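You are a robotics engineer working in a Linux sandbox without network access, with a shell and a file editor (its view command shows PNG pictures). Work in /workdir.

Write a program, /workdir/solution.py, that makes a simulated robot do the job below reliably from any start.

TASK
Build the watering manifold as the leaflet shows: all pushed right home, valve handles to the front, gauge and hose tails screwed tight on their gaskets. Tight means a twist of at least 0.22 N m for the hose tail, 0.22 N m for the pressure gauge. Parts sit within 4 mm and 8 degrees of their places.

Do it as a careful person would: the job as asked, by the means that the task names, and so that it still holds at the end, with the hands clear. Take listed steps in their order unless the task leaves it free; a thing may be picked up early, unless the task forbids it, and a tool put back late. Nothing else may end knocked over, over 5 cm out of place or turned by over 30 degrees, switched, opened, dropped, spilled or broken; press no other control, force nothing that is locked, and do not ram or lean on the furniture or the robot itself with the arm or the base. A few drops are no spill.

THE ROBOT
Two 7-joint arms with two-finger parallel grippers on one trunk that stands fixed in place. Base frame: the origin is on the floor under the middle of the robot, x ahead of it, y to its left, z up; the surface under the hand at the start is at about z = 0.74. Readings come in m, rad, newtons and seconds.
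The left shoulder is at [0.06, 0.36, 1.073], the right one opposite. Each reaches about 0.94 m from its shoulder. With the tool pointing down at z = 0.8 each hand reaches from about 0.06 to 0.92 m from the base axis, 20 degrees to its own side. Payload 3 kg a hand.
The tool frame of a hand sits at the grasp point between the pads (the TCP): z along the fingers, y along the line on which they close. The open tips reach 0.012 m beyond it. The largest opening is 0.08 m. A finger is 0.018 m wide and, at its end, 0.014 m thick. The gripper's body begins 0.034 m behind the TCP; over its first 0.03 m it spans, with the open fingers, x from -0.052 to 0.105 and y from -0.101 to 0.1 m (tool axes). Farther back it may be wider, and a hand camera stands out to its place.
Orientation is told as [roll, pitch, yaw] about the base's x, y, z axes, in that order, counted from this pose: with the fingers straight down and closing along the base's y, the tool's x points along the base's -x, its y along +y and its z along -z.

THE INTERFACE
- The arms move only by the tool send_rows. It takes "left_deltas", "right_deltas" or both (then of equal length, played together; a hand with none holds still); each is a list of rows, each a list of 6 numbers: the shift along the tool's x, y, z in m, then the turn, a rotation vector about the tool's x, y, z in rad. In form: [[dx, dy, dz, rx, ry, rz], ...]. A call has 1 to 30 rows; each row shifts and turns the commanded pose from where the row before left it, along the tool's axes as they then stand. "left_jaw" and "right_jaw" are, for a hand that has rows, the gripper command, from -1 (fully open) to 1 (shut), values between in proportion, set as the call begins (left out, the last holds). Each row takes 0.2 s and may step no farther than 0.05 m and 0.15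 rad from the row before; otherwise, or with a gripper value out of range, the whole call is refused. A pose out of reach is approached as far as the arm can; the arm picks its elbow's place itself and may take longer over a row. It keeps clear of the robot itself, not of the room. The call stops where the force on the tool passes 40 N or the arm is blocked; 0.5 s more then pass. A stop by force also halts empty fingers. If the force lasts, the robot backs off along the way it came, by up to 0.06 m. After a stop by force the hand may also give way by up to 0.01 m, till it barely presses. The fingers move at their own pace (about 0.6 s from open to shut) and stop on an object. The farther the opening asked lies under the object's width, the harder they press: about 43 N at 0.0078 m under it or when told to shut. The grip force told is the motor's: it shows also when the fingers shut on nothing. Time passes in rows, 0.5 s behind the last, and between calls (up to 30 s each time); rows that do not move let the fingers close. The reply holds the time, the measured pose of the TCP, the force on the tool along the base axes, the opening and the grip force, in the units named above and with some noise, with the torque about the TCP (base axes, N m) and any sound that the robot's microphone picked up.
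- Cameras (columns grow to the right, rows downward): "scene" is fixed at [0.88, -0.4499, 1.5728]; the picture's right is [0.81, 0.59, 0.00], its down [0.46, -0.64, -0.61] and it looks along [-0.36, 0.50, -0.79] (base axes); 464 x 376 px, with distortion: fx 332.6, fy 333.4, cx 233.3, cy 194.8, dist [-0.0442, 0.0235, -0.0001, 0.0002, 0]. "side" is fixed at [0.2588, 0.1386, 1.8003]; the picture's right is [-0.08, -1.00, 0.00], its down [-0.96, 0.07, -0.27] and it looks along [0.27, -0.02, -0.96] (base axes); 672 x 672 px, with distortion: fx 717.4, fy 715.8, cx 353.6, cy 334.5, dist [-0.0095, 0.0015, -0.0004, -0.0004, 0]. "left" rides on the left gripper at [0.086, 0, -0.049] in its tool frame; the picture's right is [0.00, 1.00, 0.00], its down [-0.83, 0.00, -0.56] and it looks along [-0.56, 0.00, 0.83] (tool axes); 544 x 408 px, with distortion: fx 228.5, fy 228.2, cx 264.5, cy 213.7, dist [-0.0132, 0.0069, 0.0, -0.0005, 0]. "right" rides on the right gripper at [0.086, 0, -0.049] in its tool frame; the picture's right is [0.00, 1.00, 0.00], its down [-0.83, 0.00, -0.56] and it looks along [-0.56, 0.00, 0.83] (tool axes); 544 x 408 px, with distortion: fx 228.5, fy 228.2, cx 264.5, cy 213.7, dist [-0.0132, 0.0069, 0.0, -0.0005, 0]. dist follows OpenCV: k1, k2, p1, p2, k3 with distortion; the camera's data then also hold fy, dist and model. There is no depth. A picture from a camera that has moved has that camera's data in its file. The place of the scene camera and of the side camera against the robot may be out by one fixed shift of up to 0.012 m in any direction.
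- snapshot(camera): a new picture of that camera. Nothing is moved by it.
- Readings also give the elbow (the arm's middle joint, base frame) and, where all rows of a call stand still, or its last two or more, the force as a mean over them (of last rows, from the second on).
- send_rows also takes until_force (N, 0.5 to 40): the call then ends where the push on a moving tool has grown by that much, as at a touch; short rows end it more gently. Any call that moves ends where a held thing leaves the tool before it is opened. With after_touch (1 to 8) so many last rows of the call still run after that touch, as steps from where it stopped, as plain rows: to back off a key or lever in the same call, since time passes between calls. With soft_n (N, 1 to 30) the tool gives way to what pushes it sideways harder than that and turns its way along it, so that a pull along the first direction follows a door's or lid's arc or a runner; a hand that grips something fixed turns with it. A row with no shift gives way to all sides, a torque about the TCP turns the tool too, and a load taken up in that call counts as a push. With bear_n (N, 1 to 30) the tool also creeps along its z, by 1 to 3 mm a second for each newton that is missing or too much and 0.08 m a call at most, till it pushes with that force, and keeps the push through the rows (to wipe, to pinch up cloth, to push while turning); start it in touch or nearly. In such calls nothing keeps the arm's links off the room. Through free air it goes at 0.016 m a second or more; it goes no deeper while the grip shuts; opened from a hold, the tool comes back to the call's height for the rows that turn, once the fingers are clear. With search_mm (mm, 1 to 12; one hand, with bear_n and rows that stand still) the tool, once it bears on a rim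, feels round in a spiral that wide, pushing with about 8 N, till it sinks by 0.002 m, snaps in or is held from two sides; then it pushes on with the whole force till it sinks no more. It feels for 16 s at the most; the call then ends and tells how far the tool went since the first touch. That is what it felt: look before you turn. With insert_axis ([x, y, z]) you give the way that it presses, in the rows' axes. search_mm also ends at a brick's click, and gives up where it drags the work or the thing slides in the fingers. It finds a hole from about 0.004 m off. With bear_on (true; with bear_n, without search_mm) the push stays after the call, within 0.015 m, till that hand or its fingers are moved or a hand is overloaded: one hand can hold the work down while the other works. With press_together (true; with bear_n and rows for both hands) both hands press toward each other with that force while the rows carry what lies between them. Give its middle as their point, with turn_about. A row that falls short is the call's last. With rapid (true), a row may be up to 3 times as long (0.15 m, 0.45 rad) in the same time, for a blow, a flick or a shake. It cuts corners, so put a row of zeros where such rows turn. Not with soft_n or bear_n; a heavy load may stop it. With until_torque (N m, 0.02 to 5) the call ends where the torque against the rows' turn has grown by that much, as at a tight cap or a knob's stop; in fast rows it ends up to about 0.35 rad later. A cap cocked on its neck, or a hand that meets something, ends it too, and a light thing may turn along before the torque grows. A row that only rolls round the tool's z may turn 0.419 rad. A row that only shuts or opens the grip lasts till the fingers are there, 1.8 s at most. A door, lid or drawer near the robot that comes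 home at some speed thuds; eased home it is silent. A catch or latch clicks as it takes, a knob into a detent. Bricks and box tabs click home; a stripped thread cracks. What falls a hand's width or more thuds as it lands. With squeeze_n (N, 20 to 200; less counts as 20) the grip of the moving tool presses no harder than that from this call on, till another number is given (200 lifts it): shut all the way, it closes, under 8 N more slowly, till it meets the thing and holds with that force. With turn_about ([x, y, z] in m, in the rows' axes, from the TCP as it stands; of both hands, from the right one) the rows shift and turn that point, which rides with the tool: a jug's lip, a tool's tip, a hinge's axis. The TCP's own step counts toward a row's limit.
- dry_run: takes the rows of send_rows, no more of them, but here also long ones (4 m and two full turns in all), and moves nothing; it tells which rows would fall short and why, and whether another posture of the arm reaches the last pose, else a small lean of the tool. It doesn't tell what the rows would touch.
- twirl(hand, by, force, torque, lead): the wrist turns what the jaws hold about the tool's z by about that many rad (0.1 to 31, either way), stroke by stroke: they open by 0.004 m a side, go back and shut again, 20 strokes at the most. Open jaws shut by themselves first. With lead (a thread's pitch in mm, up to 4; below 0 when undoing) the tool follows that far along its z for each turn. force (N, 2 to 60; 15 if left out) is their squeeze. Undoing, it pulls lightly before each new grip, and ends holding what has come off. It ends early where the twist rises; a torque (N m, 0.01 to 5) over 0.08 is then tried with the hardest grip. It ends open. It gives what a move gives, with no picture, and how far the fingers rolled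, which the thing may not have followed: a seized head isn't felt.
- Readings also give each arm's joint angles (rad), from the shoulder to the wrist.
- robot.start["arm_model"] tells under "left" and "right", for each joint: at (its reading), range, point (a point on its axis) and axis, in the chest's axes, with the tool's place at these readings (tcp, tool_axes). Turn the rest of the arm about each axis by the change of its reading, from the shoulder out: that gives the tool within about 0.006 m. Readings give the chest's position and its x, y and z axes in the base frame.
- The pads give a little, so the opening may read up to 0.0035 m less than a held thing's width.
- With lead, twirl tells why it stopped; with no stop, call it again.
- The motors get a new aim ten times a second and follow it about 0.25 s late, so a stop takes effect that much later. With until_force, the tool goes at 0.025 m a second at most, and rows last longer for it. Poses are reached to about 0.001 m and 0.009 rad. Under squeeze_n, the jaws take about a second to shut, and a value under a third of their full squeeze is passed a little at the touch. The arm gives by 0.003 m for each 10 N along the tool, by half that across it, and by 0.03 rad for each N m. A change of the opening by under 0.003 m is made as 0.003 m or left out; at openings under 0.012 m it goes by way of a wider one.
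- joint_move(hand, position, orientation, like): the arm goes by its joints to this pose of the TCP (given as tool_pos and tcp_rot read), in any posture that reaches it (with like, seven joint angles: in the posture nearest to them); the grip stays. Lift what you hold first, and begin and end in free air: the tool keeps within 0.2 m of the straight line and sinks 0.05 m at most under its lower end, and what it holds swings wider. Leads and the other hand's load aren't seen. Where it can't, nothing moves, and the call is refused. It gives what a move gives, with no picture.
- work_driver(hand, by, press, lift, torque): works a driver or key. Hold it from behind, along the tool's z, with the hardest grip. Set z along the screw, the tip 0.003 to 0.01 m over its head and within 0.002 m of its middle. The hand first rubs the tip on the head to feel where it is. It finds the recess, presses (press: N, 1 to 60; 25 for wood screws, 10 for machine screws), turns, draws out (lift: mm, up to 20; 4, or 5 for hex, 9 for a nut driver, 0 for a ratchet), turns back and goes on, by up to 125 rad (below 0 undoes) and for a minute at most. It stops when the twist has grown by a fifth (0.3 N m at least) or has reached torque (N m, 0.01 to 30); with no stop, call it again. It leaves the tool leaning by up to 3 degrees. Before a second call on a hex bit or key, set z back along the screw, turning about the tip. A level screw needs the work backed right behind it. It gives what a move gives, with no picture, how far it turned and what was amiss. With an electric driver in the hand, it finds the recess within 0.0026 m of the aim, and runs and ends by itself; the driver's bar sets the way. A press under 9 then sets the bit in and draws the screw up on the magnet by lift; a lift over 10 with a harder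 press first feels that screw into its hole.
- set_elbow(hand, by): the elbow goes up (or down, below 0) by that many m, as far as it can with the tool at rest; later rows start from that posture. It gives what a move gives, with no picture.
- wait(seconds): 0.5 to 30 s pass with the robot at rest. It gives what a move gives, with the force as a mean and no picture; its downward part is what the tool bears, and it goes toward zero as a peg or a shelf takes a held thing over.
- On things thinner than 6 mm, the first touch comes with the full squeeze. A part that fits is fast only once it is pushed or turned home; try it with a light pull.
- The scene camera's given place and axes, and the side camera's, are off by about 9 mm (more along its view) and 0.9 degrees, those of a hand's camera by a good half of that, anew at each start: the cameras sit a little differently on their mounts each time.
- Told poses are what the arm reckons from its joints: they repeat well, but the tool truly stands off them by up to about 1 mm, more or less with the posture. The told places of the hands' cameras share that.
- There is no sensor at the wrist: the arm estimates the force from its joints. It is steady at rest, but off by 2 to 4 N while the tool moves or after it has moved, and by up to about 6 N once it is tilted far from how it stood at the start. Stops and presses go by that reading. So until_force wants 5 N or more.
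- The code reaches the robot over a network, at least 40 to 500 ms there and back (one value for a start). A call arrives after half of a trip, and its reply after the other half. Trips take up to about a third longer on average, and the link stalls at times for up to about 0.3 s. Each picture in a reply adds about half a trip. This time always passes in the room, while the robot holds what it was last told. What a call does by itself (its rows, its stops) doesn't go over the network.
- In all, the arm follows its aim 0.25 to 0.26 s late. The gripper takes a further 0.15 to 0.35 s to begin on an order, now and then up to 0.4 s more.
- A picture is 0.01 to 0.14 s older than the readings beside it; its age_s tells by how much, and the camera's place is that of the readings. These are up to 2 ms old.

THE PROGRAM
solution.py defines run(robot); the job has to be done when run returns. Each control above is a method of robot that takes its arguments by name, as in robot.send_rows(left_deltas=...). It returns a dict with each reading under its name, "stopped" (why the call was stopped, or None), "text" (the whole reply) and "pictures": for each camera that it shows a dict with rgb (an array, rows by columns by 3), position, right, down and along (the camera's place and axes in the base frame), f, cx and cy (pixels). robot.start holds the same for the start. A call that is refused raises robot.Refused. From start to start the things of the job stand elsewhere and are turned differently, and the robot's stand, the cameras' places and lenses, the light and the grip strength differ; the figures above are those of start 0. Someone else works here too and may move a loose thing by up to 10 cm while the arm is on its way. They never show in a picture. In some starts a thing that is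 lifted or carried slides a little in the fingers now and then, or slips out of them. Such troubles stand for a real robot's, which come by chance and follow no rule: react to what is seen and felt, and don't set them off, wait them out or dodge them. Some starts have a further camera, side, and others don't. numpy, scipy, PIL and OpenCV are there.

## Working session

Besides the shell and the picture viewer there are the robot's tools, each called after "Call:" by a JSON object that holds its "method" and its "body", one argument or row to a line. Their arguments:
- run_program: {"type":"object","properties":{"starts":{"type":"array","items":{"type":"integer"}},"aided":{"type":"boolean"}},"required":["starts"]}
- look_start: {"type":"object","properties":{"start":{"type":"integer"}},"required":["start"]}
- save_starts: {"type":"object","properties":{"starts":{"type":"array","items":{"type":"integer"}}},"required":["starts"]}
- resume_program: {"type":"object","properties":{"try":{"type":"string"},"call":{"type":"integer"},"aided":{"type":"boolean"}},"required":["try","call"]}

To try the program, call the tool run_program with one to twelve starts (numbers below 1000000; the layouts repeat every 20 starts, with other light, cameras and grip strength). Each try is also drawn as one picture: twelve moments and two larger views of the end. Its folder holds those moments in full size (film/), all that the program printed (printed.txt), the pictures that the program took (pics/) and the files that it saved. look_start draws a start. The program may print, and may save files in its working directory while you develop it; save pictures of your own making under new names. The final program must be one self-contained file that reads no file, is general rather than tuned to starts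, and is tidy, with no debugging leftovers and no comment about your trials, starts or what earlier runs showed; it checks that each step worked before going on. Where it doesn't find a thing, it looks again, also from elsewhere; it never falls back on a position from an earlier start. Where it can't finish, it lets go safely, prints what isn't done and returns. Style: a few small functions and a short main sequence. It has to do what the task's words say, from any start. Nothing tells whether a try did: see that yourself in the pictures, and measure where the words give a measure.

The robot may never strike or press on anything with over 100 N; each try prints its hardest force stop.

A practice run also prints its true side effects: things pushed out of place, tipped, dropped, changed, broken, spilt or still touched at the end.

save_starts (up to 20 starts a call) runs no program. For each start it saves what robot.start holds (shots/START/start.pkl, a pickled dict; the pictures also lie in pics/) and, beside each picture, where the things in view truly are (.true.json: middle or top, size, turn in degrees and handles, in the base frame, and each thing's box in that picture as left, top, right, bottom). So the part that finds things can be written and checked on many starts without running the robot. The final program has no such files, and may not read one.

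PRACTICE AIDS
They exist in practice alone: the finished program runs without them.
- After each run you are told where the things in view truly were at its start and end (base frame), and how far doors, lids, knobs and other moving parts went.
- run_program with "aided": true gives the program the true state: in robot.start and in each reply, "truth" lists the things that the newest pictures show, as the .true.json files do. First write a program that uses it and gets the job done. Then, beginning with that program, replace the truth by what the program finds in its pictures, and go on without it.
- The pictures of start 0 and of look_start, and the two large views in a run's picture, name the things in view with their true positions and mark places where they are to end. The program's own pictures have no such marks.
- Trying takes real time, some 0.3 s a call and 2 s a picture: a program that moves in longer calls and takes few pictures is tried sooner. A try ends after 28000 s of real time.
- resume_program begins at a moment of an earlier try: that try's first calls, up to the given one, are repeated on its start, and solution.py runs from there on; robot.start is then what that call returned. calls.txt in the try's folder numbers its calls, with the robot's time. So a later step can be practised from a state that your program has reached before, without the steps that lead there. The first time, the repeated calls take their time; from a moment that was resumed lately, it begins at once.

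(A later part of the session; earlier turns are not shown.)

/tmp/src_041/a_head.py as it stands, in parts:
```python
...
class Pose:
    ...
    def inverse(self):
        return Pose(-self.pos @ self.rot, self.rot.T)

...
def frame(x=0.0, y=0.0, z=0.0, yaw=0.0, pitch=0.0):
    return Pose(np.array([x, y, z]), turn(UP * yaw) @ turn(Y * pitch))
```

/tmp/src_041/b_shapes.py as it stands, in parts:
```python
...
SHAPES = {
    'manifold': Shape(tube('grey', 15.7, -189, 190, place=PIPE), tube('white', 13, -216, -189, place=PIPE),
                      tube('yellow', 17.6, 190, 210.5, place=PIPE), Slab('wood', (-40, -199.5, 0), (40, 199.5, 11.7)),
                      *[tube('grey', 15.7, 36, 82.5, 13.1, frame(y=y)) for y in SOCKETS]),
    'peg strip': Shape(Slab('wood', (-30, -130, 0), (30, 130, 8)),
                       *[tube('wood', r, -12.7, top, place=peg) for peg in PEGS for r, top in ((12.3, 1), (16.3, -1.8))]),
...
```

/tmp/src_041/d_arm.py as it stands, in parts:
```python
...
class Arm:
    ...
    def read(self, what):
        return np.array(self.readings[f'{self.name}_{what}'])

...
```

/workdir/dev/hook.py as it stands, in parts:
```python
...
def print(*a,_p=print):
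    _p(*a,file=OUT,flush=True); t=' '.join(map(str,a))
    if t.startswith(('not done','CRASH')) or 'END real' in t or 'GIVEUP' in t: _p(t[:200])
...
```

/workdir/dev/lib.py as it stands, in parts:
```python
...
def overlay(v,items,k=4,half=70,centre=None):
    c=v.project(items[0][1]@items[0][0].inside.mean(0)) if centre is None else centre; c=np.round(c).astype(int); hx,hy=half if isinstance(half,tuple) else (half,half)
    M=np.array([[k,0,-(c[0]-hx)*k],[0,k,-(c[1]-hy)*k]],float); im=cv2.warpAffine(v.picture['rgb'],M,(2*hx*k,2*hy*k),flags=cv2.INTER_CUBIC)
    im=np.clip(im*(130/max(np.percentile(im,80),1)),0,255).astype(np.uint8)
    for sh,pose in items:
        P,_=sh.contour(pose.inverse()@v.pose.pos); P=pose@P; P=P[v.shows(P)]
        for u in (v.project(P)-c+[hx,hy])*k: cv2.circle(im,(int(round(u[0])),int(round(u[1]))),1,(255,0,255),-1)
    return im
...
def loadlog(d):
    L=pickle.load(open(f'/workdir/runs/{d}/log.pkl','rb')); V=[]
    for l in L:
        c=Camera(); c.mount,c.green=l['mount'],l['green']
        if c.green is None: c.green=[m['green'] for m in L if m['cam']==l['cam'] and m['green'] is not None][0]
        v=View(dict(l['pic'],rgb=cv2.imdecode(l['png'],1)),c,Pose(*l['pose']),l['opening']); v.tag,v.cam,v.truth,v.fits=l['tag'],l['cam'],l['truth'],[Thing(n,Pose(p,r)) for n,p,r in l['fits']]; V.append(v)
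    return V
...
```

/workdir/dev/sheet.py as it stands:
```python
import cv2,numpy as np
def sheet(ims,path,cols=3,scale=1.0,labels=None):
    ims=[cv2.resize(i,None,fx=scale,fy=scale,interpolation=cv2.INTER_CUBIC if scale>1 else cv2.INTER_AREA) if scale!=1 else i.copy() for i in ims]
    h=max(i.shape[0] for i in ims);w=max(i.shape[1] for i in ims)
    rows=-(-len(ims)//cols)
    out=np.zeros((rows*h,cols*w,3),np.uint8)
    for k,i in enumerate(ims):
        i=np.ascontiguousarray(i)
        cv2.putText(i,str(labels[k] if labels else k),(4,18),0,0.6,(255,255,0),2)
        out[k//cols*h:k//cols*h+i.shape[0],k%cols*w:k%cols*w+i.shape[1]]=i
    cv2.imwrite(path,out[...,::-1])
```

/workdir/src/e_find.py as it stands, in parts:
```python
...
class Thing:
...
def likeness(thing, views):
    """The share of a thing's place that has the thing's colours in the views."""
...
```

```bash
cd /workdir && ls runs | head -60 | tr '\n' ' '; for d in runs/00[3-9]* runs/01[0-2]*; do echo "== $d"; head -c 2200 $d/printed.txt; done 2>/dev/null | cut -c1-330 | head -120
```

```text
002_start4 003_start0 004_start0 005_start0 006_start0 007_start0 008_start0 009_start0 010_start0 011_start0 012_start13 013_start13 014_start13 015_start0 015_start4 016_start4 017_start0 018_start0 019_start0 020_start0 021_start0 022_start0 022_start1 022_start2 022_start3 022_start4 022_start5 022_start6 022_start7 022_start8 022_start9 023_start0 023_start1 023_start2 023_start3 023_start4 023_start5 023_start6 023_start7 023_start8 023_start9 024_start10 024_start11 024_start12 024_start13 024_start14 024_start15 024_start16 024_start17 024_start18 024_start19 025_start0 026_start0 027_start0 028_start0 029_start0 030_start0 031_start0 032_start0 033_start0 == runs/003_start0
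['Refused', 'start']
right go [ 0.45 -0.1   1.  ] err [-0.3 -0.2  0.1] [ 0.    -0.002  0.003] F [-0.2, 2.6, -1.8] w 0.08 stop None t 1.2 real 0.5 []
t: 1.2
left_tool_pos: [0.5064, 0.4041, 1.0823]
left_tcp_rot: [0.0, 0.0, 0.0]
left_wrist_force: [0.1, -0.2, -0.1]
left_torque: [0.07, 0.0, -0.04]
left_width: 0.08
left_grip_force: 0.0
left_joint angles: [-0.077, -0.305, -0.019, 2.372, -0.007, 1.075, -0.093]
left_elbow: [0.043, 0.3599, 1.399]
right_tool_pos: [0.4497, -0.1002, 1.0001]
right_tcp_rot: [0.0, -0.002, 0.003]
right_wrist_force: [-0.2, 2.6, -1.8]
right_torque: [0.04, 0.15, -0.18]
right_width: 0.08
right_grip_force: 0.0
right_joint angles: [0.567, -0.141, 0.021, 2.431, 0.003, 0.852, 0.581]
right_elbow: [0.0901, -0.3389, 1.3982]
right joints allow a turn about the tool's z of: [1.396, -4.189]
chest position: [0.0002, 0.0, 1.0729]
chest axes: [[1.0, 0.0, 0.0001], [0.0, 1.0, 0.0], [-0.0001, 0.0, 1.0]]
dict_keys(['stopped', 'text', 't', 'left_tool_pos', 'left_tcp_rot', 'left_wrist_force', 'left_torque', 'left_width', 'left_grip_force', 'left_joint angles', 'left_elbow', 'right_tool_pos', 'right_tcp_rot', 'right_wrist_force', 'right_torque', 'right_width', 'right_grip_force', 'right_joint angles', 'right_elbow', "right joints a
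snap 0.40574193000793457 ['stopped', 'text', 'taken', 'truth', 'pictures']
taken
{'stopped': None, 'text': 'every row is in reach', 'every row is in reach': '', 'truth': [{'name': 'white riser', 'centre': [0.524, 0.283, 0.775], 'size': [0.026, 0.026, 0.07], 'yaw': 79.0, 'tilt': 0, 'foot_top_z': [0.74, 0.81]}, {'name': 'red outlet valve', 'centre': [0.756, 0.37, 0.778], 'size': [0.041, 0.062, 0.076], 'yaw': -
right go [0.6292 0.15   0.919 ] err [-8.9 -2.3 -0.1] [ 0.0019 -0.014   0.0044] F [0.1, 2.6, -1.4] stop None
right go [0.6292 0.05   0.919 ] err [-8.6 -1.1  0.5] [ 0.0048 -0.015   0.0036] F [1.4, 3.0, -1.4] stop None
right go [ 0.6292 -0.05    0.919 ] err [-8.1 -1.2  0.3] [ 0.0029 -0.016   0.0041] F [-0.4, 2.7, -1.8] stop None
right go [ 0.6292 -0.12    0.919 ] err [-7.1 -1.3 -0.3] [ 0.0029 -0.014   0.0041] F [-0.7, 2.9, -1.1] stop None
right go [ 0.62   -0.1476  0.9129] err [-6.9 -1.6 -0.1] [ 0.    -0.014  0.008] F [1.1, 0.6, -1.1] stop None
right go [ 0.46 -0.1   0.95] err [-7.3 -1.9 -2.5] [-0.004 -0.011 -0.   ] F [1.9, 0.9, -0.7] stop None
right go [ 0.55 -0.05  0.88] err [-6.6 -1.7 -0.7] [ 0.0021 -0.01   -0.0018] F [-0.6, 0.6, -0.7] stop None
right go [ 0.55 -0.1   0.95] err [-8.2 -1.8 -1.9] [ 0.    -0.012  0.004] F [-0.1, 1.8, -1.4] stop None
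right go [ 0.62 -0.2   0.86] err [-6.6 -0.1 -1. ] [ 0.0031 -0.0118  0.0038] F [1.8, 1.9, 0.0] stop None
right go [ 0.64  -0.305  0.9  ] err [-6.8 -0.1 -1. ] [-0.002 -0.016  0.004] F [0.9, 2.4, -2.3] stop None
right go [ 0.67  -0.305  0.83 ] err [-5.1 -1.3  0.3] [-0.0033 -0.009   0.0007] F [1.6, 0.2, -0.7] stop None
right go [ 0.702 -0.305  0.81 ] err [-4.8 -1.8  1. ] [ 0.    -0.011  0.002] F [0.3, 2.6, -0.4] stop None
right go [ 0.702 -0.305  0.88 ] err [-5.6 -1.4  0.4] [-0.002 -0.012  0.002] F [2.1, 1.0, -2.6] stop None
right go [ 0.45 -0.3   1.05] err [-8.3 -2.4 -2.6] [ 0.    -0.016  0.002] F [3.0, 2.4, -1.1] stop None
right go [ 0.45 -0.1   1.03] err [-8.3 -1.9 -2.5] [ 0.0001 -0.0107  0.0043] F [0.7, 1.0, -2.3] stop None
right go [0.45 0.01 1.03] err [-9.  -2.8 -1.5] [-0.002  -0.0079  0.0015] F [-1.1, 0.2, -0.9] stop None
0.0394
== runs/005_start0
-1 0.08 31.4
-0.5 0.0601 33.7
0 0.04 35.8
0.5 0.0201 38.0
0.8 0.0081 40.1
1 0.0 42.4
left hand would fall short: row 2 (row 2: joint 1 at its end (1 is at the shoulder); short by 0.258 m and 0.0 rad; no clear posture reaches the last pose from here)
left hand would fall short: row 1 (row 1: joint 2, 7 at its end (1 is at the shoulder); short by 0.001 m and 0.279 rad; another posture of the arm reaches the last pose)
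== runs/006_start0
  fine [0.5 0.2 0.6] [-0.2  0.6 -0.4] [-0.0038 -0.0012  0.002 ]
cap t 6.3 p [ 0.4609 -0.0945  0.7584] rot [-0.003, 0.0, 0.3] F [2.7, 1.0, -0.5] T [-0.04, 0.44, -0.11] w 0.0322 43.3 stop None {}
  fine [0.9 0.5 0.4] [-0.2 -0.3 -0.9] [ 0.0009 -0.0011  0.006 ]
  fine [-0.7  0.  -0.7] [-0.2  0.5  0.3] [-0.0016  0.0013  0.0047]
tilted t 23.2 p [ 0.4205 -0.3298  0.7585] rot [-0.005, 0.876, 2.791] F [0.8, 0.5, -2.3] T [-0.14, 0.22, -0.31] w 0.0325 43.0 stop None {}
  fine [ 0.5 -0.6  0.1] [-0.2 -0.4 -0.4] [0.0019 0.     0.0002]
   TRUTH grey stop end [0.616, -0.139, 0.777] -2.0 90
search t 35.7 p [ 0.6186 -0.1129  0.7742] rot [-0.004, -0.698, 1.576] F [0.8, -0.8, -0.4] T [0.27, 0.3, -0.15] w 0.0325 43.4 stop stopped in row 5 (right hand): it sank and bears again, or is held from two sides; the commanded pose is now the measured one {'the right tool went since the first touch': [0.0015, 0.022, -0.0021]}
   TRUTH grey stop end [0.618, -0.108, 0.776] 0.0 90
search t 53.0 p [ 0.6188 -0.113   0.7743] rot [-0.012, -0.695, 1.576] F [0.9, -6.1, 4.0] T [-0.01, 0.44, 0.23] w 0.0325 42.6 stop None {'the right tool went since the first touch': [0.0, -0.0001, 0.0001]}
   TRUTH grey stop end [0.618, -0.108, 0.776] -1.0 90
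open t 54.6 p [ 0.6187 -0.1131  0.7743] rot [-0.012, -0.695, 1.574] F [1.7, 1.9, -0.4] T [0.07, 0.46, 0.1] w 0.0496 0.0 stop None {}
GO [ 0.6187 -0.1452  0.8126] t 55.6 p [ 0.6178 -0.1403  0.8107] rot [0.0, -0.696, 1.573] F [0.9, 1.5, -3.4] T [0.2, 0.16, 0.05] w 0.0496 0.1 stop None {}
   TRUTH grey stop end [0.618, -0.108, 0.776] 0.0 90
  fine [ 0.2 -0.2 -0.1] [0.1 0.  0.2] [0. 0. 0.]
riser t 65.1 p [0.6735 0.2789 0.8044] rot [0.0, -0.007, 0.0] F [-0.7, 0.4, 0.3] T [0.0, -0.19, 0.02] w 0.0251 43.1 stop stopped in row 1 (left hand): the force on the tool passed its limit at 40 N (the readings are from after the stop); the commanded pose is now the measured one {'stops so far': '1, the hardest at 40 N'}
  fine [ 0.6 -0.5  0.9] [ 0.6  0.7 -0. ] [0.002 0.    0.   ]
search t 89.0 p [0.618  0.2422 0.8591] rot [0.0, -0.002, -0.016] F [1.1, 1.3, 7.6] T [0.18, 0.22, 0.01] w 0.0251 42.8 stop None {'the left tool went since the first touch': [0.0003, -0.0008, -0.0002], 'stop== runs/007_start0
regrip t 180.5 p [ 0.6181 -0.0431  0.8565] rot [0.002, -0.005, 0.007] F [0.2, 0.4, -0.6] T [0.01, 0.07, 0.04] w 0.0257 42.3  
pull t 181.2 p [ 0.6183 -0.0429  0.8579] rot [0.0, -0.005, 0.007] F [-0.1, 0.8, -0.9] T [-0.06, 0.03, -0.04] w 0.0257 42.9  
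pull t 182.0 p [ 0.6183 -0.043   0.8601] rot [0.002, -0.005, 0.007] F [0.4, 0.5, -1.9] T [-0.04, 0.09, -0.07] w 0.0257 43.1  
pull t 182.7 p [ 0.6182 -0.0427  0.8612] rot [0.0, -0.005, 0.007] F [0.3, 0.8, -2.5] T [-0.08, 0.06, -0.11] w 0.0257 42.8  
   TRUTH white riser [0.618, -0.042, 0.835] -22.0 0
back t 183.6 p [ 0.618  -0.0429  0.8572] rot [0.0, -0.007, 0.007] F [0.3, 1.1, -1.5] T [-0.15, 0.08, 0.07] w 0.0257 42.8  
   TRUTH white riser [0.618, -0.043, 0.83] -22.0 0
   TRUTH red outlet valve [0.756, 0.37, 0.778] -83.0 0
valve t 195.4 p [0.7661 0.3715 0.7895] rot [0.0, 0.0, 0.124] F [0.4, -0.2, 0.4] T [0.12, 0.09, 0.0] w 0.0397 42.8  
   TRUTH red outlet valve [0.608, 0.243, 0.907] -90.0 0
step t 201.6 p [0.6175 0.2424 0.9159] rot [-0.004, -0.003, -0.002] F [0.5, 0.4, -0.3] T [-0.05, 0.11, -0.03] w 0.0397 43.1  
step t 202.4 p [0.6179 0.2425 0.9131] rot [-0.002, -0.003, -0.002] F [0.7, 1.4, 0.0] T [-0.11, 0.09, 0.05] w 0.0397 43.4  
step t 203.1 p [0.6176 0.2425 0.9099] rot [-0.002, -0.003, -0.002] F [0.5, 1.2, 0.2] T [-0.08, 0.07, 0.07] w 0.0397 42.8  
step t 203.9 p [0.618  0.2423 0.9069] rot [-0.004, -0.003, -0.002] F [-0.2, 1.7, 0.1] T [-0.11, -0.05, 0.07] w 0.0397 43.2  
step t 204.6 p [0.6182 0.2423 0.904 ] rot [-0.004, -0.003, -0.002] F [-0.4, 1.5, 0.7] T [-0.11, -0.04, 0.07] w 0.0397 43.0  
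step t 205.4 p [0.6182 0.2425 0.9011] rot [-0.004, -0.003, -0.002] F [-0.3, 1.4, 0.9] T [-0.13, 0.0, 0.07] w 0.0397 43.2  
step t 206.1 p [0.618  0.2423 0.8975] rot [-0.002, -0.003, -0.002] F [-0.3, 1.2, 1.1] T [-0.09, -0.04, 0.06] w 0.0397 43.1  
step t 206.9 p [0.6182 0.2425 0.8951] rot [-0.002, -0.003, -0.002] F [-0.4, 1.4, 1.1] T [-0.18, -0.18, 0.11] w 0.0397 43.4  
step t 207.6 p [0.6179 0.2425 0.8918] rot [-0.004, -0.003, -0.002] F [-0.1, 1.3, 1.1] T [-0.13, -0.1, 0.13] w 0.0397 42.7  
step t 208.4 p [0.6181 0.2424 0.8907] rot [-0.002, -0.002, -0.002] F [-1.6, 1.5, 4.1] T [-0.07, -0.01, 0.07] w 0.0397 43.4  
ste== runs/008_start0
regrip t 334.1 p [ 0.618  -0.0435  0.8683] rot [0.002, 0.002, 1.578] F [0.3, 2.7, 0.3] T [-0.08, 0.23, -0.24] w 0.0366 42.2  
push 0.014 t 336.7 p [ 0.619  -0.043   0.8682] rot [0.005, -0.003, 1.579] F [-8.1, -2.8, 25.2] T [-0.07, 0.59, -0.15] w 0.0366 43.2  
   TRUTH threaded adaptor [0.618, -0.042, 0.866] 0.0 0
   TRUTH white riser [0.618, -0.042, 0.83] -20.0 0
unload t 337.7 p [ 0.6177 -0.0436  0.8689] rot [0.002, 0.002, 1.578] F [0.4, 2.5, 0.0] T [-0.02, 0.24, -0.23] w 0.0366 42.8  
pull t 338.5 p [ 0.6179 -0.0435  0.8715] rot [0.002, 0.002, 1.578] F [0.7, 2.6, -0.1] T [-0.08, 0.3, -0.2] w 0.0366 43.5  
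   TRUTH threaded adaptor [0.617, -0.042, 0.869] 0.0 1
   TRUTH white riser [0.618, -0.042, 0.83] -20.0 1
push 0.016 t 342.0 p [ 0.619  -0.0431  0.8681] rot [0.002, -0.003, 1.578] F [-7.0, -3.2, 29.2] T [0.03, 0.7, -0.14] w 0.0366 43.2  
   TRUTH threaded adaptor [0.618, -0.042, 0.866] 0.0 0
   TRUTH white riser [0.618, -0.042, 0.83] -20.0 0
unload t 342.9 p [ 0.6182 -0.0428  0.8684] rot [0.002, 0.001, 1.578] F [1.8, 2.4, -0.7] T [-0.01, 0.35, -0.15] w 0.0366 42.8  
pull t 343.6 p [ 0.618  -0.0425  0.872 ] rot [0.002, 0.001, 1.578] F [1.6, 2.1, -1.5] T [0.03, 0.4, -0.07] w 0.0366 42.9  
   TRUTH threaded adaptor [0.617, -0.042, 0.87] 0.0 0
   TRUTH white riser [0.618, -0.042, 0.83] -19.0 1
push 0.018 t 347.1 p [ 0.619  -0.0429  0.8678] rot [-0.002, -0.006, 1.578] F [-8.3, -5.1, 32.7] T [0.08, 0.73, 0.0] w 0.0366 43.2  
   TRUTH threaded adaptor [0.618, -0.042, 0.866] 0.0 0
   TRUTH white riser [0.618, -0.042, 0.83] -19.0 0
unload t 348.0 p [ 0.6179 -0.0438  0.8686] rot [0.002, 0.002, 1.578] F [2.0, 1.5, -1.4] T [-0.01, 0.36, -0.02] w 0.0366 43.5  
pull t 348.8 p [ 0.6183 -0.0436  0.8717] rot [0.002, 0.002, 1.578] F [1.3, 1.5, -2.2] T [-0.07, 0.36, -0.16] w 0.0366 43.0  
   TRUTH threaded adaptor [0.617, -0.043, 0.87] 0.0 0
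   TRUTH white riser [0.618, -0.043, 0.83] -19.0 1
push 0.021 t 351.5 p [ 0.6193 -0.043   0.8678] rot [-0.002, 0.0, 1.578] F [-2.0, 0.1, 2.7] T [-0.14, 0.38, -0.13] w 0.0366 42.3 stopped in row 7 (right hand): the force on the tool passed its limit at 42 N (the readings are from after the stop) [sync] 
   TRUTH threaded adaptor [0.619, -0.0== runs/009_start0
ring t 339.8 p [0.5159 0.1808 0.7689] rot [0.005, 0.004, 0.0] F [0.2, 0.1, 0.1] T [0.02, -0.02, 0.07] w 0.0335 12.0  
GO [0.516 0.181 0.809] t 340.6 p [0.5152 0.1816 0.8091] rot [0.004, 0.002, 0.0] F [0.5, 0.0, -2.4] T [0.07, 0.01, 0.01] w 0.0307 0.0 stopped in row 2 (left hand): the held thing left the tool [sync] 
lifted t 340.6 p [0.5152 0.1816 0.8091] rot [0.004, 0.002, 0.0] F [0.5, 0.0, -2.4] T [0.07, 0.01, 0.01] w 0.0307 0.0 stopped in row 2 (left hand): the held thing left the tool [sync] 
```

```bash
cd /workdir && for d in runs/01[1-9]* runs/020*; do if grep -q -E "shut d=|sq d|ring " $d/printed.txt; then echo "== $d"; grep -E "shut d=|sq d|^ring|^up|open d|^ d" $d/printed.txt | sed -E 's/ sz \[[^]]*\]//g; s/rot \[[^]]*\]//; s/T \[[^]]*\]//; s/ +/ /g' | cut -c1-250 | head -12; fi; done | head -60
```

```text
== runs/011_start0
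ring 0.767 0.0325 t 9.8 p [0.5149 0.181 0.776 ] F [1.8, 0.5, 0.1] w 0.0319 0.1 
up t 10.9 p [0.5154 0.1812 0.7775] F [0.6, 0.4, -1.1] w 0.0319 0.0 
up t 12.0 p [0.5151 0.1813 0.7794] F [0.5, -0.7, -1.6] w 0.0319 0.0 
up t 13.0 p [0.5154 0.1814 0.7821] F [0.9, -0.2, -1.9] w 0.0319 0.1 
up t 14.0 p [0.515 0.1812 0.7833] F [0.5, -0.2, -1.7] w 0.0319 0.0 
up t 15.1 p [0.5152 0.1812 0.7855] F [1.2, -0.1, -2.1] w 0.0319 0.1 
ring 0.764 0.0325 t 23.3 p [0.5122 0.1161 0.7639] F [0.1, 0.2, 0.1] w 0.0338 8.3 
up t 24.3 p [0.5118 0.1158 0.7659] F [0.4, 0.3, -1.2] w 0.0322 1.3 stopped in row 2 (left hand): the held thing left the tool [sync] 
up t 25.3 p [0.512 0.1156 0.7682] F [-0.1, 0.1, -1.0] w 0.0325 2.9 
up t 26.4 p [0.5118 0.116 0.7699] F [0.1, 0.2, -1.7] w 0.0325 1.4 
up t 27.3 p [0.512 0.1157 0.7722] F [0.0, 0.3, -1.8] w 0.0322 0.6 stopped in row 2 (left hand): the held thing left the tool [sync] 
up t 28.4 p [0.5122 0.1157 0.7746] F [-0.4, -0.1, -1.0] w 0.0322 1.4 
== runs/012_start13
ring 0.764 0.031 t 18.2 p [0.4379 0.1488 0.7641] F [0.4, -1.5, -0.6] w 0.0333 12.4 
up t 20.7 p [0.4382 0.1487 0.8039] F [-0.5, -1.1, -2.3] w 0.0213 0.2 stopped in row 1 (left hand): the held thing left the tool [sync] 
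ring 0.764 0.0325 t 35.5 p [0.441 0.0832 0.7634] F [0.2, -0.1, -0.6] w 0.0336 4.6 
up t 37.9 p [0.4416 0.0837 0.8036] F [0.7, 0.3, -1.6] w 0.033 3.1 stopped in row 1 (left hand): the held thing left the tool [sync] 
ring 0.766 0.029 t 64.2 p [0.4428 0.0187 0.7659] F [0.3, -0.5, -0.4] w 0.0333 21.9 
up t 66.8 p [0.4433 0.0187 0.8063] F [0.5, -0.1, -0.7] w 0.0263 0.0 stopped in row 1 (left hand): the held thing left the tool [sync] 
ring 0.764 0.0337 t 82.0 p [ 0.4449 -0.0385 0.7627] F [0.0, 0.8, 2.2] w 0.0358 4.9 
up t 86.1 p [ 0.4445 -0.0385 0.7822] F [0.7, 0.0, -0.7] w 0.0333 0.1 
== runs/013_start13
0 (0.764, 0.0325, [0.04], 0.029, 0.04) shut d=[-1 0 -4] tilt 0 w 0.0336 F 5.3 | up d=[ 0 0 -6] tilt 0 w 0.0328 F 3.0 STOP| w2 d=[ 0 0 -43] tilt 0 w 0.0260 F 0.0 STOP| hi d=[ 1 1 -203] tilt 0 w 0.0291 F 0.1 | back d=[ 0 2 -52] tilt 0 w 0.0291 F 0.1 |
0 (0.764, 0.0325, [0.04], 0.029, 0.04) shut d=[ 0 0 -3] tilt 0 w 0.0336 F 5.2 | up d=[ 0 -1 -11] tilt 0 w 0.0325 F 1.6 STOP| w2 d=[ -1 0 -42] tilt 0 w 0.0291 F 0.1 | hi d=[ 0 0 -203] tilt 0 w 0.0291 F 0.0 | back d=[ -1 -1 -53] tilt 0 w 0.0291 F 0.1 |
0 (0.764, 0.033, [0.04], 0.03, 0.04) shut d=[ 1 0 -3] tilt 0 w 0.0333 F 30.1 | up d=[ 3 -1 -7] tilt 0 w 0.0314 F 25.0 STOP|
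0 (0.764, 0.033, [0.02], 0.03, 0.04) shut d=[ 0 0 -3] tilt 0 w 0.0330 F 30.5 STOP| up d=[ 0 0 -9] tilt 1 w 0.0314 F 25.9 | w2 d=[ 0 -1 -23] tilt 0 w 0.0302 F 0.1 | hi d=[ 0 1 -204] tilt 0 w 0.0302 F 0.0 | back d=[ 1 0 -54] tilt 0 w 0.0302 F 0.0 |
0 (0.764, 0.0325, [0.04], None, 0.01) shut d=[ 0 -1 -3] tilt 0 w 0.0336 F 4.0 | up d=[-1 -1 -8] tilt 0 w 0.0328 F 1.6 STOP| hi d=[ -1 -11 -205] tilt 32 w 0.0322 F 0.2 | back d=[ 0 -11 -55] tilt 32 w 0.0322 F 0.0 |
1 (0.764, 0.032, [0.04], None, 0.04) shut d=[ 0 -1 -3] tilt 0 w 0.0336 F 9.7 | up d=[ 1 1 -42] tilt 0 w 0.0305 F 0.1 STOP|
1 (0.764, 0.0315, [0.04], None, 0.04) shut d=[ 0 0 -3] tilt 0 w 0.0336 F 9.1 | up d=[ -1 3 -43] tilt 0 w 0.0305 F 0.1 STOP|
1 (0.764, 0.0335, [0.005, 0.005, 0.005], 0.03, 0.04) shut d=[ 0 0 -3] tilt 0 w 0.0342 F 1.9 | up d=[ 0 -1 -4] tilt 0 w 0.0339 F 1.9 | w2 d=[ 0 0 -17] tilt 0 w 0.0305 F 0.0 | hi d=[ -1 1 -203] tilt 0 w 0.0305 F 0.1 | back d=[ 0 0 -54] tilt 0 w 0.0305 
1 (0.764, 0.033, [0.005, 0.005, 0.005], 0.03, 0.04) shut d=[ 0 0 -3] tilt 0 w 0.0330 F 30.5 STOP| up d=[ 0 0 -17] tilt 0 w 0.0333 F 0.0 |
1 (0.766, 0.032, [0.05], None, 0.04) shut d=[ 0 0 -5] tilt 0 w 0.0336 F 9.3 | up d=[ 1 1 -55] tilt 0 w 0.0305 F 0.2 STOP|
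1 (0.766, 0.031, [0.05], None, 0.04) shut d=[ 0 -1 -5] tilt 0 w 0.0336 F 12.5 | up d=[ 0 -34 -59] tilt 152 w 0.0300 F 1.6 STOP|
2 (0.766, 0.03, [0.05], None, 0.04) shut d=[-1 0 -5] tilt 0 w 0.0333 F 18.4 | up d=[ 1 11 -54] tilt 131 w 0.0305 F 0.0 STOP|
== runs/014_start13
0 (0.764, 0.0335) shut d=[ 0 0 -3] t0 w 0.0339 F 0.0 | up d=[ 0 0 -18] t0 w 0.0339 F 0.0 |
0 (0.764, 0.0338) shut d=[ 0 0 -3] t0 w 0.0339 F 0.0 | up d=[ -1 0 -18] t0 w 0.0339 F 0.0 |
0 (0.764, 0.0341) shut d=[ 1 0 -3] t0 w 0.0339 F 0.0 | up d=[ 0 0 -18] t0 w 0.0339 F 0.0 |
0 (0.764, 0.0333) shut d=[-1 0 -3] t0 w 0.0336 F 2.0 | up d=[-1 0 -6] t0 w 0.0336 F 1.1 | hi d=[-1 0 -6] t0 w 0.0339 F 2.9 | back d=[ 0 0 -7] t1 w 0.0339 F 2.3 | rel d=[-1 0 -9] t0 w 0.0437 F 0.1 |
0 (0.764, 0.0335) shut d=[ 0 0 -3] t0 w 0.0339 F 0.5 | up d=[ 0 0 -3] t0 w 0.0339 F 0.2 | hi d=[ 1 0 -2] t0 w 0.0339 F 0.2 | back d=[ 0 0 -3] t0 w 0.0339 F 0.4 | rel d=[ 0 0 -10] t0 w 0.0437 F 0.0 |
0 (0.764, 0.0338) shut d=[ 0 -1 -3] t0 w 0.0339 F 0.4 | up d=[ 0 -1 -7] t0 w 0.0339 F 0.1 | hi d=[ 0 0 -6] t0 w 0.0339 F 0.1 | back d=[-1 0 -6] t1 w 0.0339 F 0.0 | rel d=[-1 0 -7] t0 w 0.0437 F 0.0 |
0 (0.7625, 0.0335) shut d=[ 0 0 -2] t0 w 0.0339 F 0.1 | up d=[ 1 0 -2] t1 w 0.0339 F 0.1 | hi d=[ 1 0 -2] t1 w 0.0339 F 0.2 | back d=[ 1 0 -1] t0 w 0.0339 F 0.3 | rel d=[ 1 0 -4] t0 w 0.0437 F 0.2 |
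0 (0.7625, 0.0338) shut d=[ 0 0 -1] t0 w 0.0339 F 0.2 | up d=[ 1 0 -9] t0 w 0.0339 F 0.0 | hi d=[ 0 2 -201] t0 w 0.0339 F 0.0 | back d=[ 1 3 -51] t0 w 0.0339 F 0.0 |
0 (0.7625, 0.0328) shut d=[ 1 0 -2] t1 w 0.0336 F 3.4 | up d=[ 2 0 -9] t0 w 0.0328 F 0.2 STOP|
0 (0.7625, 0.0325) shut d=[ 0 -1 -2] t0 w 0.0336 F 5.9 | up d=[-1 1 -5] t1 w 0.0319 F 1.1 STOP| hi d=[ -2 -1 -201] t0 w 0.0316 F 0.1 | back d=[ 0 -1 -50] t0 w 0.0316 F 0.1 |
0 (0.767, 0.0335) shut d=[ 0 -1 -6] t0 w 0.0339 F 1.2 | up d=[ 0 -1 -6] t0 w 0.0339 F 1.5 | hi d=[ 0 0 -6] t0 w 0.0339 F 0.6 | back d=[ 0 0 -6] t0 w 0.0339 F 1.2 | rel d=[-1 0 -9] t0 w 0.0440 F 0.0 |
0 (0.767, 0.0338) shut d=[ 1 0 -6] t0 w 0.0339 F 0.5 | up d=[ 1 0 -21] t0 w 0.0339 F 0.1 |
== runs/016_start4
{'w': 0} up d [ 0 0 -5] t0 y-88 w 0.0336 F 2.5 | sq d [ 0 -1 -17] t0 y-88 w 0.0135 F 0.0 | wait d [ 0 -1 -17] t0 y-88 w 0.0000 F 27.8
open d [ 0 -1 -17] t0 y-88 w 0.0443 F 0.1
{'w': 0.02} up d [ 0 0 -5] t0 y-87 w 0.0334 F 0.4 | sq d [ 0 0 -17] t0 y-88 w 0.0203 F 0.0 | wait d [ 0 0 -17] t0 y-88 w 0.0203 F 0.0
open d [ 0 0 -17] t0 y-88 w 0.0445 F 0.0
{'w': 0, 'squeeze_n': 20} up d [ 1 0 -2] t0 y-88 w 0.0338 F 1.4 | sq d [ 1 0 -17] t0 y-88 w 0.0000 F 20.3 | wait d [ 1 0 -17] t0 y-88 w 0.0000 F 20.7
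open d [ 0 0 -17] t0 y-88 w 0.0441 F 0.1
{'w': 0.026} up d [ 0 0 -4] t2 y-87 w 0.0336 F 2.1 | sq d [ 0 0 -12] t0 y-88 w 0.0270 F 0.1 | wait d [ 0 0 -12] t0 y-88 w 0.0249 F 2.6
open d [ 0 0 -14] t0 y-88 w 0.0439 F 0.1
```

```bash
cd /workdir && for d in runs/039* runs/040* runs/041* runs/043*; do echo "$d lays $(grep -c 'lay_gasket gasket' $d/full.txt) | $(grep '^fitting the gasket' $d/full.txt | sed -E 's/fitting the gasket: //; s/the (left|right) hand did not get there: //; s/stopped in row [0-9]+ \((left|right) hand\): //; s/\(the readings.*//' | cut -c1-50 | sort | uniq -c | tr -s ' ' | tr '\n' ';')"; done; grep -n -B9 -A2 "gasket is not on the spigot\|gasket: .*fell short" runs/043_start4/full.txt | grep -v survey | sed -E 's/ +/ /g' | cut -c1-200 | head -60
```

```text
runs/039_start1 lays 0 | 
runs/039_start2 lays 0 | 
runs/040_start1 lays 0 | 
runs/040_start2 lays 2 |  5 the gasket does not lie flat; 1 the gasket is not seen in its place;
runs/040_start3 lays 0 | 
runs/040_start4 lays 4 | 
runs/041_start10 lays 0 | 
runs/041_start11 lays 6 |  5 no gasket is in sight; 3 the gasket is not on the spigot;
runs/041_start3 lays 0 | 
runs/041_start5 lays 0 | 
runs/041_start6 lays 0 | 
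runs/041_start7 lays 4 | 
runs/041_start8 lays 0 | 
runs/041_start9 lays 5 |  1 the gasket is not on the spigot;
runs/043_start1 lays 5 |  1 the gasket could not be held lightly; 1 the left hand was stopped on its way: TEST DROP;
runs/043_start11 lays 7 |  1 the force on the tool passed its limit at 40 N ; 3 the gasket could not be held lightly;
runs/043_start4 lays 6 |  1 it fell short; 1 no gasket is in sight; 21 the gasket cannot be shifted; 2 the gasket is not on the spigot; 2 the left hand was stopped on its way: TEST DROP;
runs/043_start8 lays 6 |  1 the gasket could not be held lightly; 1 the right hand was stopped on its way: TEST DROP;
150-1195 #623 let go gap 90.0 free_hands
151-1206 #632 v122 misplacement red valve met 0.70 [-0. 0.1 0. ] true [0.607, 0.242, 0.879] y-89 t0
152-1213 #640 send_rows left [618.6 242.6 915.3] F [0.2, 0.6, 2.6] w 0.0291 UNTIL 
154-1253 #663 lay_gasket gasket left pinch tilt 0>0 cost 1.7 tilts 0 0 yaws 2 14 [519.8 236.1 760.7] -> [618. 242.3 905. ]
155-1275 #667 v133 take gasket met 0.70 [520.4 236.4 760.7] d [0.6 0.3 0. ] [0. 0. 0.] true [0.52, 0.237, 0.761] y-87 t0
156-1360 #732 held w 0.0334 f 0.2
157-1364 #736 v134 misplacement red valve met 0.61 [-0.1 0.4 0. ] true [0.607, 0.242, 0.879] y-89 t0
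158-1369 #738 let go gap 6.5 lay_gasket
159:fitting the gasket: the gasket is not on the spigot
160-1396 #756 v135 misplacement red valve met 0.67 [0.2 0.3 0. ] true [0.607, 0.242, 0.879] y-88 t0
162-1439 #783 lay_gasket gasket left pinch tilt 0>0 cost 2.3 tilts 0 0 yaws 1 14 [521.5 235.6 760.7] -> [618. 242.3 905. ]
163-1461 #787 v146 take gasket met 0.60 [522.9 236.4 760.7] d [1.4 0.8 0. ] [0. 0. 0.] true [0.523, 0.237, 0.761] y-88 t0
164:fitting the gasket: the left hand did not get there: it fell short
165-1493 #811 v147 misplacement red valve met 0.71 [0.2 0.4 0. ] true [0.607, 0.242, 0.879] y-88 t0
166-1503 #821 send_rows left [618.1 243.1 915.3] F [0.0, 0.2, 1.1] w 0.0293 UNTIL 
--
183-1883 #1057 v161 misplacement blue valve met 0.66 [-0. 0.3 0. ] true [0.607, 0.148, 0.879] y-90 t0
184-1914 #1078 joint_move left [ 329.9 559.6 1080. ] F [-0.4, 0.8, 0.2] w 0.08 
186-1932 #1089 lay_gasket gasket left pinch tilt 0>0 cost 2.3 tilts 9 10 yaws 1 -45 [523.2 240.9 760.7] -> [617.7 147.3 905. ]
187-1954 #1093 v172 take gasket met 0.51 [523. 239.5 760.7] d [-0.1 -1.4 0. ] [0. 0. 0.] true [0.523, 0.239, 0.761] y-88 t0
188-2106 #1214 held w 0.0338 f 0.3
189-2106 #1215 send_rows left [ 523.6 238.7 1020. ] F [1.6, 1.7, 1.0] w 0.0336 {'heard': 'thud'}
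190-2112 #1218 v173 misplacement blue valve met 0.59 [-0.4 1.1 0. ] true [0.607, 0.147, 0.879] y-90 t0
191-2122 #1227 let go gap 6.4 lay_gasket
192:fitting the gasket: the gasket is not on the spigot
193-2146 #1244 v174 misplacement blue valve met 0.70 [0. 0.1 0. ] true [0.607, 0.147, 0.879] y-90 t0
```

```bash
cd /workdir && cat runs/042_*/full.txt | grep "^SAY h" | sed -E 's/SAY //; s/off \[[^]]*\]//; s/lat[-0-9.]+//; s/\[ *[-0-9.]+ +[-0-9.]+ +([-0-9.]+) *\]/\1/g; s/ +/ /g' | grep -v "^h9" | awk '{print}' | sort -k3,3 | cut -c1-75 | paste - - | column -t -s$'\t' | head -40
```

```text
bash: column: command not found
```

```bash
cd /workdir && cat runs/042_*/full.txt | grep "^SAY h" | sed -E 's/SAY //; s/off \[[^]]*\]//; s/lat[-0-9.]+//; s/\[ *[-0-9.]+ +[-0-9.]+ +([-0-9.]+) *\]/\1/g; s/ +/ /g' | grep -v "^h9" | awk '{print $3,$4,$1,$5,$6,$9}' | sort | cut -c1-60 | paste - - - | head -40
```

```text
F0.0 w33.3 h3 19.7 20.4 3:3.8>4.3/3.7	F0.0 w33.5 h3 19.5 19.7 0:4.3>4.3/0.1	F0.0 w33.5 h6 19.6 20. 3:4.2>4.5/0.1
F0.0 w33.7 h3 19.5 20. -3:4.1>3.5/31.6	F0.1 w33.2 h6 19.4 19.9 -3:4.1>4.2/0.0	F0.1 w33.3 h3 19.4 19.8 0:3.9>4.0/0.6
F0.1 w33.3 h3 19.5 19.6 3:3.8>4.2/0.2	F0.1 w33.7 h6 20. 19.7 0:4.3>4.7/0.6	F0.1 w33.8 h3 19.8 19.7 0:4.3>4.7/0.1
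F0.4 w33.2 h6 19.4 19.9 -3:4.1>4.2/0.0	F0.4 w33.7 h3 1.1 0.9 0:4.3>4.5/0.0	F0.4 w33.8 h3 1.4 2. 0:4.3>4.7/0.1
F0.4 w34.4 h3 1.1 0.6 3:3.8>4.1/0.1	F0.5 w34.3 h3 8. 7.7 0:4.3>4.7/1.3	F0.6 w33.5 h3 1.7 1.9 -3:4.1>4.3/0.0
F0.6 w33.5 h3 2.4 2.5 3:3.8>3.2/39.0	F0.6 w33.5 h6 5. 5.8 0:3.9>4.1/0.0	F0.6 w34.2 h6 0.5 -0. 0:4.3>4.8/0.2
F0.7 w33.3 h6 4.9 18.8 3:3.8>4.3/0.0	F0.7 w34.3 h3 -0.3 -0.1 0:4.3>4.0/0.1	F0.7 w34.5 h6 -0.3 -0.2 3:3.8>3.5/38.2
F0.8 w34.3 h6 -0.1 0.5 0:4.3>4.3/0.8	F0.8 w34.4 h3 0.1 -0.2 0:3.9>4.1/0.0	F0.8 w34.7 h3 -0.1 0.9 0:4.3>4.7/0.8
F0.9 w33.8 h3 6.6 5.9 0:4.3>4.7/0.0	F0.9 w33.8 h6 -0.4 0.1 -3:4.1>4.5/0.0	F0.9 w34.1 h6 -0.1 -0.1 0:4.3>4.1/1.3
F1.0 w33.5 h6 3.1 18.9 0:4.3>4.3/0.0	F1.0 w34.0 h3 0.6 0.9 0:4.3>4.8/0.0	F1.1 w33.5 h6 1.6 1.8 -3:4.1>4.3/0.1
F1.1 w33.7 h3 6.5 5.8 -3:4.1>4.2/0.4	F1.1 w33.8 h3 -0.7 -0.9 0:4.3>4.5/0.0	F1.1 w33.8 h6 -0.5 -0.5 -3:4.1>4.1/0.1
F1.1 w33.8 h6 1.4 1.8 0:3.9>4.3/0.0	F1.1 w34.0 h3 -0.3 0. 0:4.3>4.7/0.1	F1.1 w34.1 h6 -0.6 -0.7 0:4.3>4.1/1.4
F1.1 w34.8 h6 -1.6 -1.5 0:4.3>4.8/1.1	F1.2 w33.5 h3 0.8 1. 0:3.9>4.2/0.2	F1.2 w33.5 h6 2.1 4.2 3:3.7>4.3/0.0
F1.2 w33.8 h3 -0.2 0.7 0:4.3>4.7/0.0	F1.2 w33.8 h3 0.5 0.2 -3:4.0>4.3/0.4	F1.2 w34.2 h6 -0.2 -0.5 0:4.3>4.7/0.0
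F1.2 w34.3 h3 1.5 1.7 0:4.3>4.8/0.0	F1.3 w33.8 h6 -0.1 -0.3 0:4.3>4.7/0.0	F1.3 w33.8 h6 0.3 -0.2 0:4.3>4.5/0.1
F1.4 w34.3 h6 -0.3 -0.4 3:4.2>4.3/0.1	F1.6 w33.5 h6 0.1 2.5 3:3.8>4.2/0.2	F1.6 w34.0 h6 0.2 -0.4 -3:4.1>4.2/0.0
F1.6 w34.2 h6 -0.2 0.1 0:4.3>4.7/0.0	F1.7 w33.8 h6 1.5 1.7 0:4.3>4.7/0.0	F1.8 w33.8 h3 2.2 3.5 3:4.2>4.4/0.0
F1.8 w33.8 h6 -0.3 -0.1 -3:4.1>4.2/0.1	F1.8 w34.0 h6 -0.2 -0.2 0:4.3>4.8/0.1	F1.8 w34.1 h6 -0.3 -0.1 0:4.3>4.7/0.0
F2.0 w33.5 h3 6.4 7.7 -3:4.1>4.1/0.0	F2.0 w33.8 h6 0.2 -0. 3:4.2>4.4/0.0	F2.1 w33.5 h3 3. 4.3 3:4.2>4.3/0.1
F2.4 w33.5 h3 3.7 19.8 3:4.2>4.4/0.0		
```

```bash
cd /workdir && for d in runs/042_*; do echo $d; grep "^SAY h" $d/full.txt | sed -E 's/SAY //; s/off \[[^]]*\]//; s/lat[-0-9.]+//; s/\[ *[-0-9.]+ +[-0-9.]+ +([-0-9.]+) *\]/\1/g; s/ +/ /g' | awk '{print $1,$2,$3,$4,$5,$6,$8,$NF}' | grep -v "^h9" | cut -c1-62 | paste - - - ; done; grep -E "^-?[0-9]+ \[" runs/016_start4/printed.txt | cut -c1-100
```

```text
runs/042_start0
h6 dy0 F0.6 w33.5 5. 5.8 n10 0:3.9>3.8/2.3	h3 dy2 F2.4 w33.5 3.7 19.8 n5 3:3.8>4.1/2.4	h3 dy0 F1.8 w33.8 2.2 3.5 n5 3:3.8>4.1/2.3
h6 dy-1 F1.1 w34.1 -0.6 -0.7 n1 0:4.3>4.1/1.4	h3 dy0 F0.1 w33.8 19.8 19.7 n3 -3:4.1>4.1/2.0	h6 dy-1 F1.3 w33.8 -0.1 -0.3 n3 -3:4.1>3.8/1.1
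h3 dy0 F0.8 w34.4 0.1 -0.2 n10 0:3.9>4.4/0.7	h6 dy3 F2.0 w33.8 0.2 -0. n5 3:3.8>3.8/1.9	h3 dy-2 F0.6 w33.5 2.4 2.5 n8 3:3.8>4.1/3.1
h6 dy-2 F0.9 w34.1 -0.1 -0.1 n1 0:4.3>4.1/1.3	h3 dy0 F2.0 w33.5 6.4 7.7 n6 -3:3.7>3.8/2.2	h6 dy0 F1.8 w34.1 -0.3 -0.1 n2 3:4.2>4.1/1.5
h3 dy2 F0.4 w34.4 1.1 0.6 n11 3:4.1>4.4/0.8	h6 dy0 F1.1 w33.8 -0.5 -0.5 n6 -3:4.0>3.8/0.9	
runs/042_start11
h3 dy0 F1.2 w33.5 0.8 1. n7 0:3.6>3.7/2.0	h6 dy0 F1.6 w34.2 -0.2 0.1 n3 -3:4.1>4.2/1.9	h3 dy4 F0.0 w33.7 19.5 20. n6 -3:4.0>4.7/2.8
h6 dy1 F1.7 w33.8 1.5 1.7 n3 -3:4.1>4.3/2.3	h3 dy0 F1.2 w33.8 -0.2 0.7 n2 3:4.2>4.2/1.2	h6 dy-1 F0.1 w33.2 19.4 19.9 n6 -3:3.7>3.8/2.6
h3 dy-1 F0.0 w33.3 19.7 20.4 n8 3:3.8>4.2/3.0	h6 dy-2 F1.0 w33.5 3.1 18.9 n4 0:3.9>4.3/2.6	h3 dy0 F1.1 w34.0 -0.3 0. n2 3:4.2>4.2/1.6
h6 dy-2 F0.4 w33.2 19.4 19.9 n6 -3:3.7>4.2/3.2	h3 dy8 F0.8 w34.7 -0.1 0.9 n1 0:4.3>4.7/0.8	h6 dy8 F1.2 w34.2 -0.2 -0.5 n2 3:4.2>4.2/1.2
h3 dy0 F1.1 w33.7 6.5 5.8 n6 -3:3.7>4.2/2.9	h6 dy2 F0.6 w34.2 0.5 -0. n4 0:3.9>4.2/0.6	h3 dy3 F0.5 w34.3 8. 7.7 n1 0:4.3>4.7/1.3
h6 dy7 F1.1 w34.8 -1.6 -1.5 n1 0:4.3>4.8/1.1		
runs/042_start7
h6 dy0 F1.2 w33.5 2.1 4.2 n14 3:3.7>3.8/2.2	h3 dy0 F1.0 w34.0 0.6 0.9 n2 3:4.2>4.0/1.4	h6 dy-1 F0.7 w34.5 -0.3 -0.2 n8 3:4.1>4.5/0.6
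h3 dy0 F0.7 w34.3 -0.3 -0.1 n2 3:4.2>4.3/1.0	h6 dy-2 F1.1 w33.8 1.4 1.8 n7 0:3.9>4.3/3.1	h3 dy-3 F0.6 w33.5 1.7 1.9 n6 -3:3.7>4.0/2.6
h6 dy0 F0.0 w33.5 19.6 20. n5 3:3.8>4.0/2.9	h3 dy0 F1.1 w33.8 -0.7 -0.9 n4 0:3.9>3.8/1.1	h6 dy0 F1.8 w34.0 -0.2 -0.2 n2 3:4.2>4.0/1.5
h3 dy-2 F0.0 w33.5 19.5 19.7 n4 0:3.9>4.3/2.8	h6 dy1 F1.3 w33.8 0.3 -0.2 n4 0:3.9>3.8/0.8	h3 dy0 F1.2 w34.3 1.5 1.7 n2 3:4.2>4.0/1.4
h6 dy-2 F0.9 w33.8 -0.4 0.1 n6 -3:4.0>3.8/0.8	h3 dy0 F0.1 w33.3 19.4 19.8 n7 0:3.6>4.0/2.9	h6 dy0 F1.1 w33.5 1.6 1.8 n6 -3:3.7>4.0/2.5
runs/042_start9
h6 dy0 F1.6 w34.0 0.2 -0.4 n6 -3:4.0>4.0/2.2	h3 dy0 F0.1 w33.3 19.5 19.6 n11 3:3.7>4.0/2.5	h6 dy-1 F1.4 w34.3 -0.3 -0.4 n5 3:3.8>4.3/1.4
h3 dy-5 F0.9 w33.8 6.6 5.9 n2 3:4.2>4.7/2.9	h6 dy-1 F0.7 w33.3 4.9 18.8 n8 3:3.8>4.2/2.9	h3 dy0 F1.2 w33.8 0.5 0.2 n9 -3:4.0>4.0/2.3
h6 dy-1 F1.8 w33.8 -0.3 -0.1 n6 -3:3.7>3.8/1.9	h3 dy-1 F2.1 w33.5 3. 4.3 n5 3:3.8>4.2/3.0	h6 dy0 F0.1 w33.7 20. 19.7 n2 3:4.2>4.2/1.2
h3 dy0 F0.4 w33.8 1.4 2. n2 3:4.2>4.0/1.1	h6 dy-1 F0.8 w34.3 -0.1 0.5 n1 0:4.3>4.3/0.8	h3 dy4 F0.4 w33.7 1.1 0.9 n4 0:3.9>4.0/1.5
h6 dy2 F1.6 w33.5 0.1 2.5 n8 3:3.8>4.0/2.4		
-20 [(0.034, 16.7), (0.034, 17.3), (0.034, 16.7)]
-16 [(0.034, 17.1), (0.034, 17.1), (0.034, 17.1)]
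-12 [(0.034, 17.4), (0.034, 17.5), (0.034, 17.4)]
-8 [(0.0338, 13.8), (0.0338, 14.2), (0.0338, 13.3)]
-4 [(0.0334, 13.2), (0.0334, 12.9), (0.0334, 13.4)]
0 [(0.0334, 11.4), (0.0334, 10.9), (0.0334, 11.4)]
4 [(0.0334, 14.1), (0.0334, 13.8), (0.0334, 13.4)]
8 [(0.0338, 13.8), (0.0338, 16.6), (0.0338, 16.9)]
12 [(0.034, 17.5), (0.034, 17.1), (0.034, 17.6)]
16 [(0.034, 17.5), (0.034, 17.6), (0.034, 17.0)]
20 [(0.034, 17.0), (0.034, 16.9), (0.034, 16.9)]
```

```bash
cd /workdir && cat > /tmp/t1.py <<'E'
exec(open('/workdir/dev/lib.py').read())
ims=[]
for d in ('042_start0','042_start11','042_start7','042_start9'):
    V=loadlog(d); out=[]
    for v in V:
        if v.tag!='main' or v.opening>0.036: continue
        T=[t for t in v.truth if t['name']=='black gasket']; t=min(T,key=lambda t:np.linalg.norm(np.array(t['centre'])-v.tool.pos))
        tr=v.tool.inverse()@np.array(t['centre'])
        zs=np.arange(-0.002,0.032,0.001)
        L=[likeness(Thing('gasket',v.tool@frame(z=z)),[v]) for z in zs]
        k=np.argmax(L); out.append('%.0f/%.0f:%.2f'%(tr[2]*1000,zs[k]*1000,L[k]))
        if len(out) in (1,9,17): ims.append(overlay(v,[(SHAPES['gasket'],v.tool@frame(z=zs[k]))],k=3,half=60))
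    print(d,' '.join(out[::2]))
cv2.imwrite('/workdir/v/a.png',np.vstack([np.hstack(ims[i:i+4]) for i in (0,4,8)])[...,::-1])
E
python /tmp/t1.py
```

```text
042_start0 11/13:0.92 29/30:0.98 7/8:0.82 29/28:0.81 5/6:0.88 6/6:0.93 12/12:0.92 23/24:0.98 6/7:0.98 29/30:0.93 3/3:0.88 7/8:0.92 12/13:0.88 5/7:0.92 6/8:0.84 11/11:0.84 9/11:0.91 6/7:0.77 28/29:0.93 4/3:0.76 6/7:0.78 29/30:0.99
042_start11 4/5:0.76 6/4:0.72 9/8:0.77 23/21:0.79 8/8:0.70 11/11:0.92 3/3:0.83 26/27:0.96 28/28:0.98 23/23:0.92 10/10:0.84 10/11:0.76 3/4:0.95 26/27:0.97 12/12:0.96 3/4:0.96 6/7:0.74 10/11:0.85 9/10:0.76 7/8:0.78 10/11:0.74 11/12:0.80 5/6:0.74 28/26:0.63
042_start7 9/11:0.85 8/10:0.81 4/5:0.90 6/7:0.81 10/10:0.90 3/3:0.83 8/9:0.88 9/10:0.94 5/4:0.95 26/27:0.86 9/8:0.86 2/3:0.88 6/8:0.93 29/29:0.92 22/23:0.86 7/7:0.92 9/9:0.85 5/5:0.89 6/7:0.92 10/10:0.83 22/22:0.85 8/9:0.74 9/10:0.88
042_start9 7/8:0.83 29/29:0.92 9/10:0.83 22/22:0.90 6/8:0.88 10/10:0.92 10/10:0.93 11/13:0.86 11/11:0.97 3/5:0.74 6/7:0.71 9/10:0.80 6/6:0.83 26/27:0.84 29/30:0.92 4/5:0.88 6/7:0.72 28/27:0.88 4/5:0.85 7/6:0.66 9/10:0.75
```

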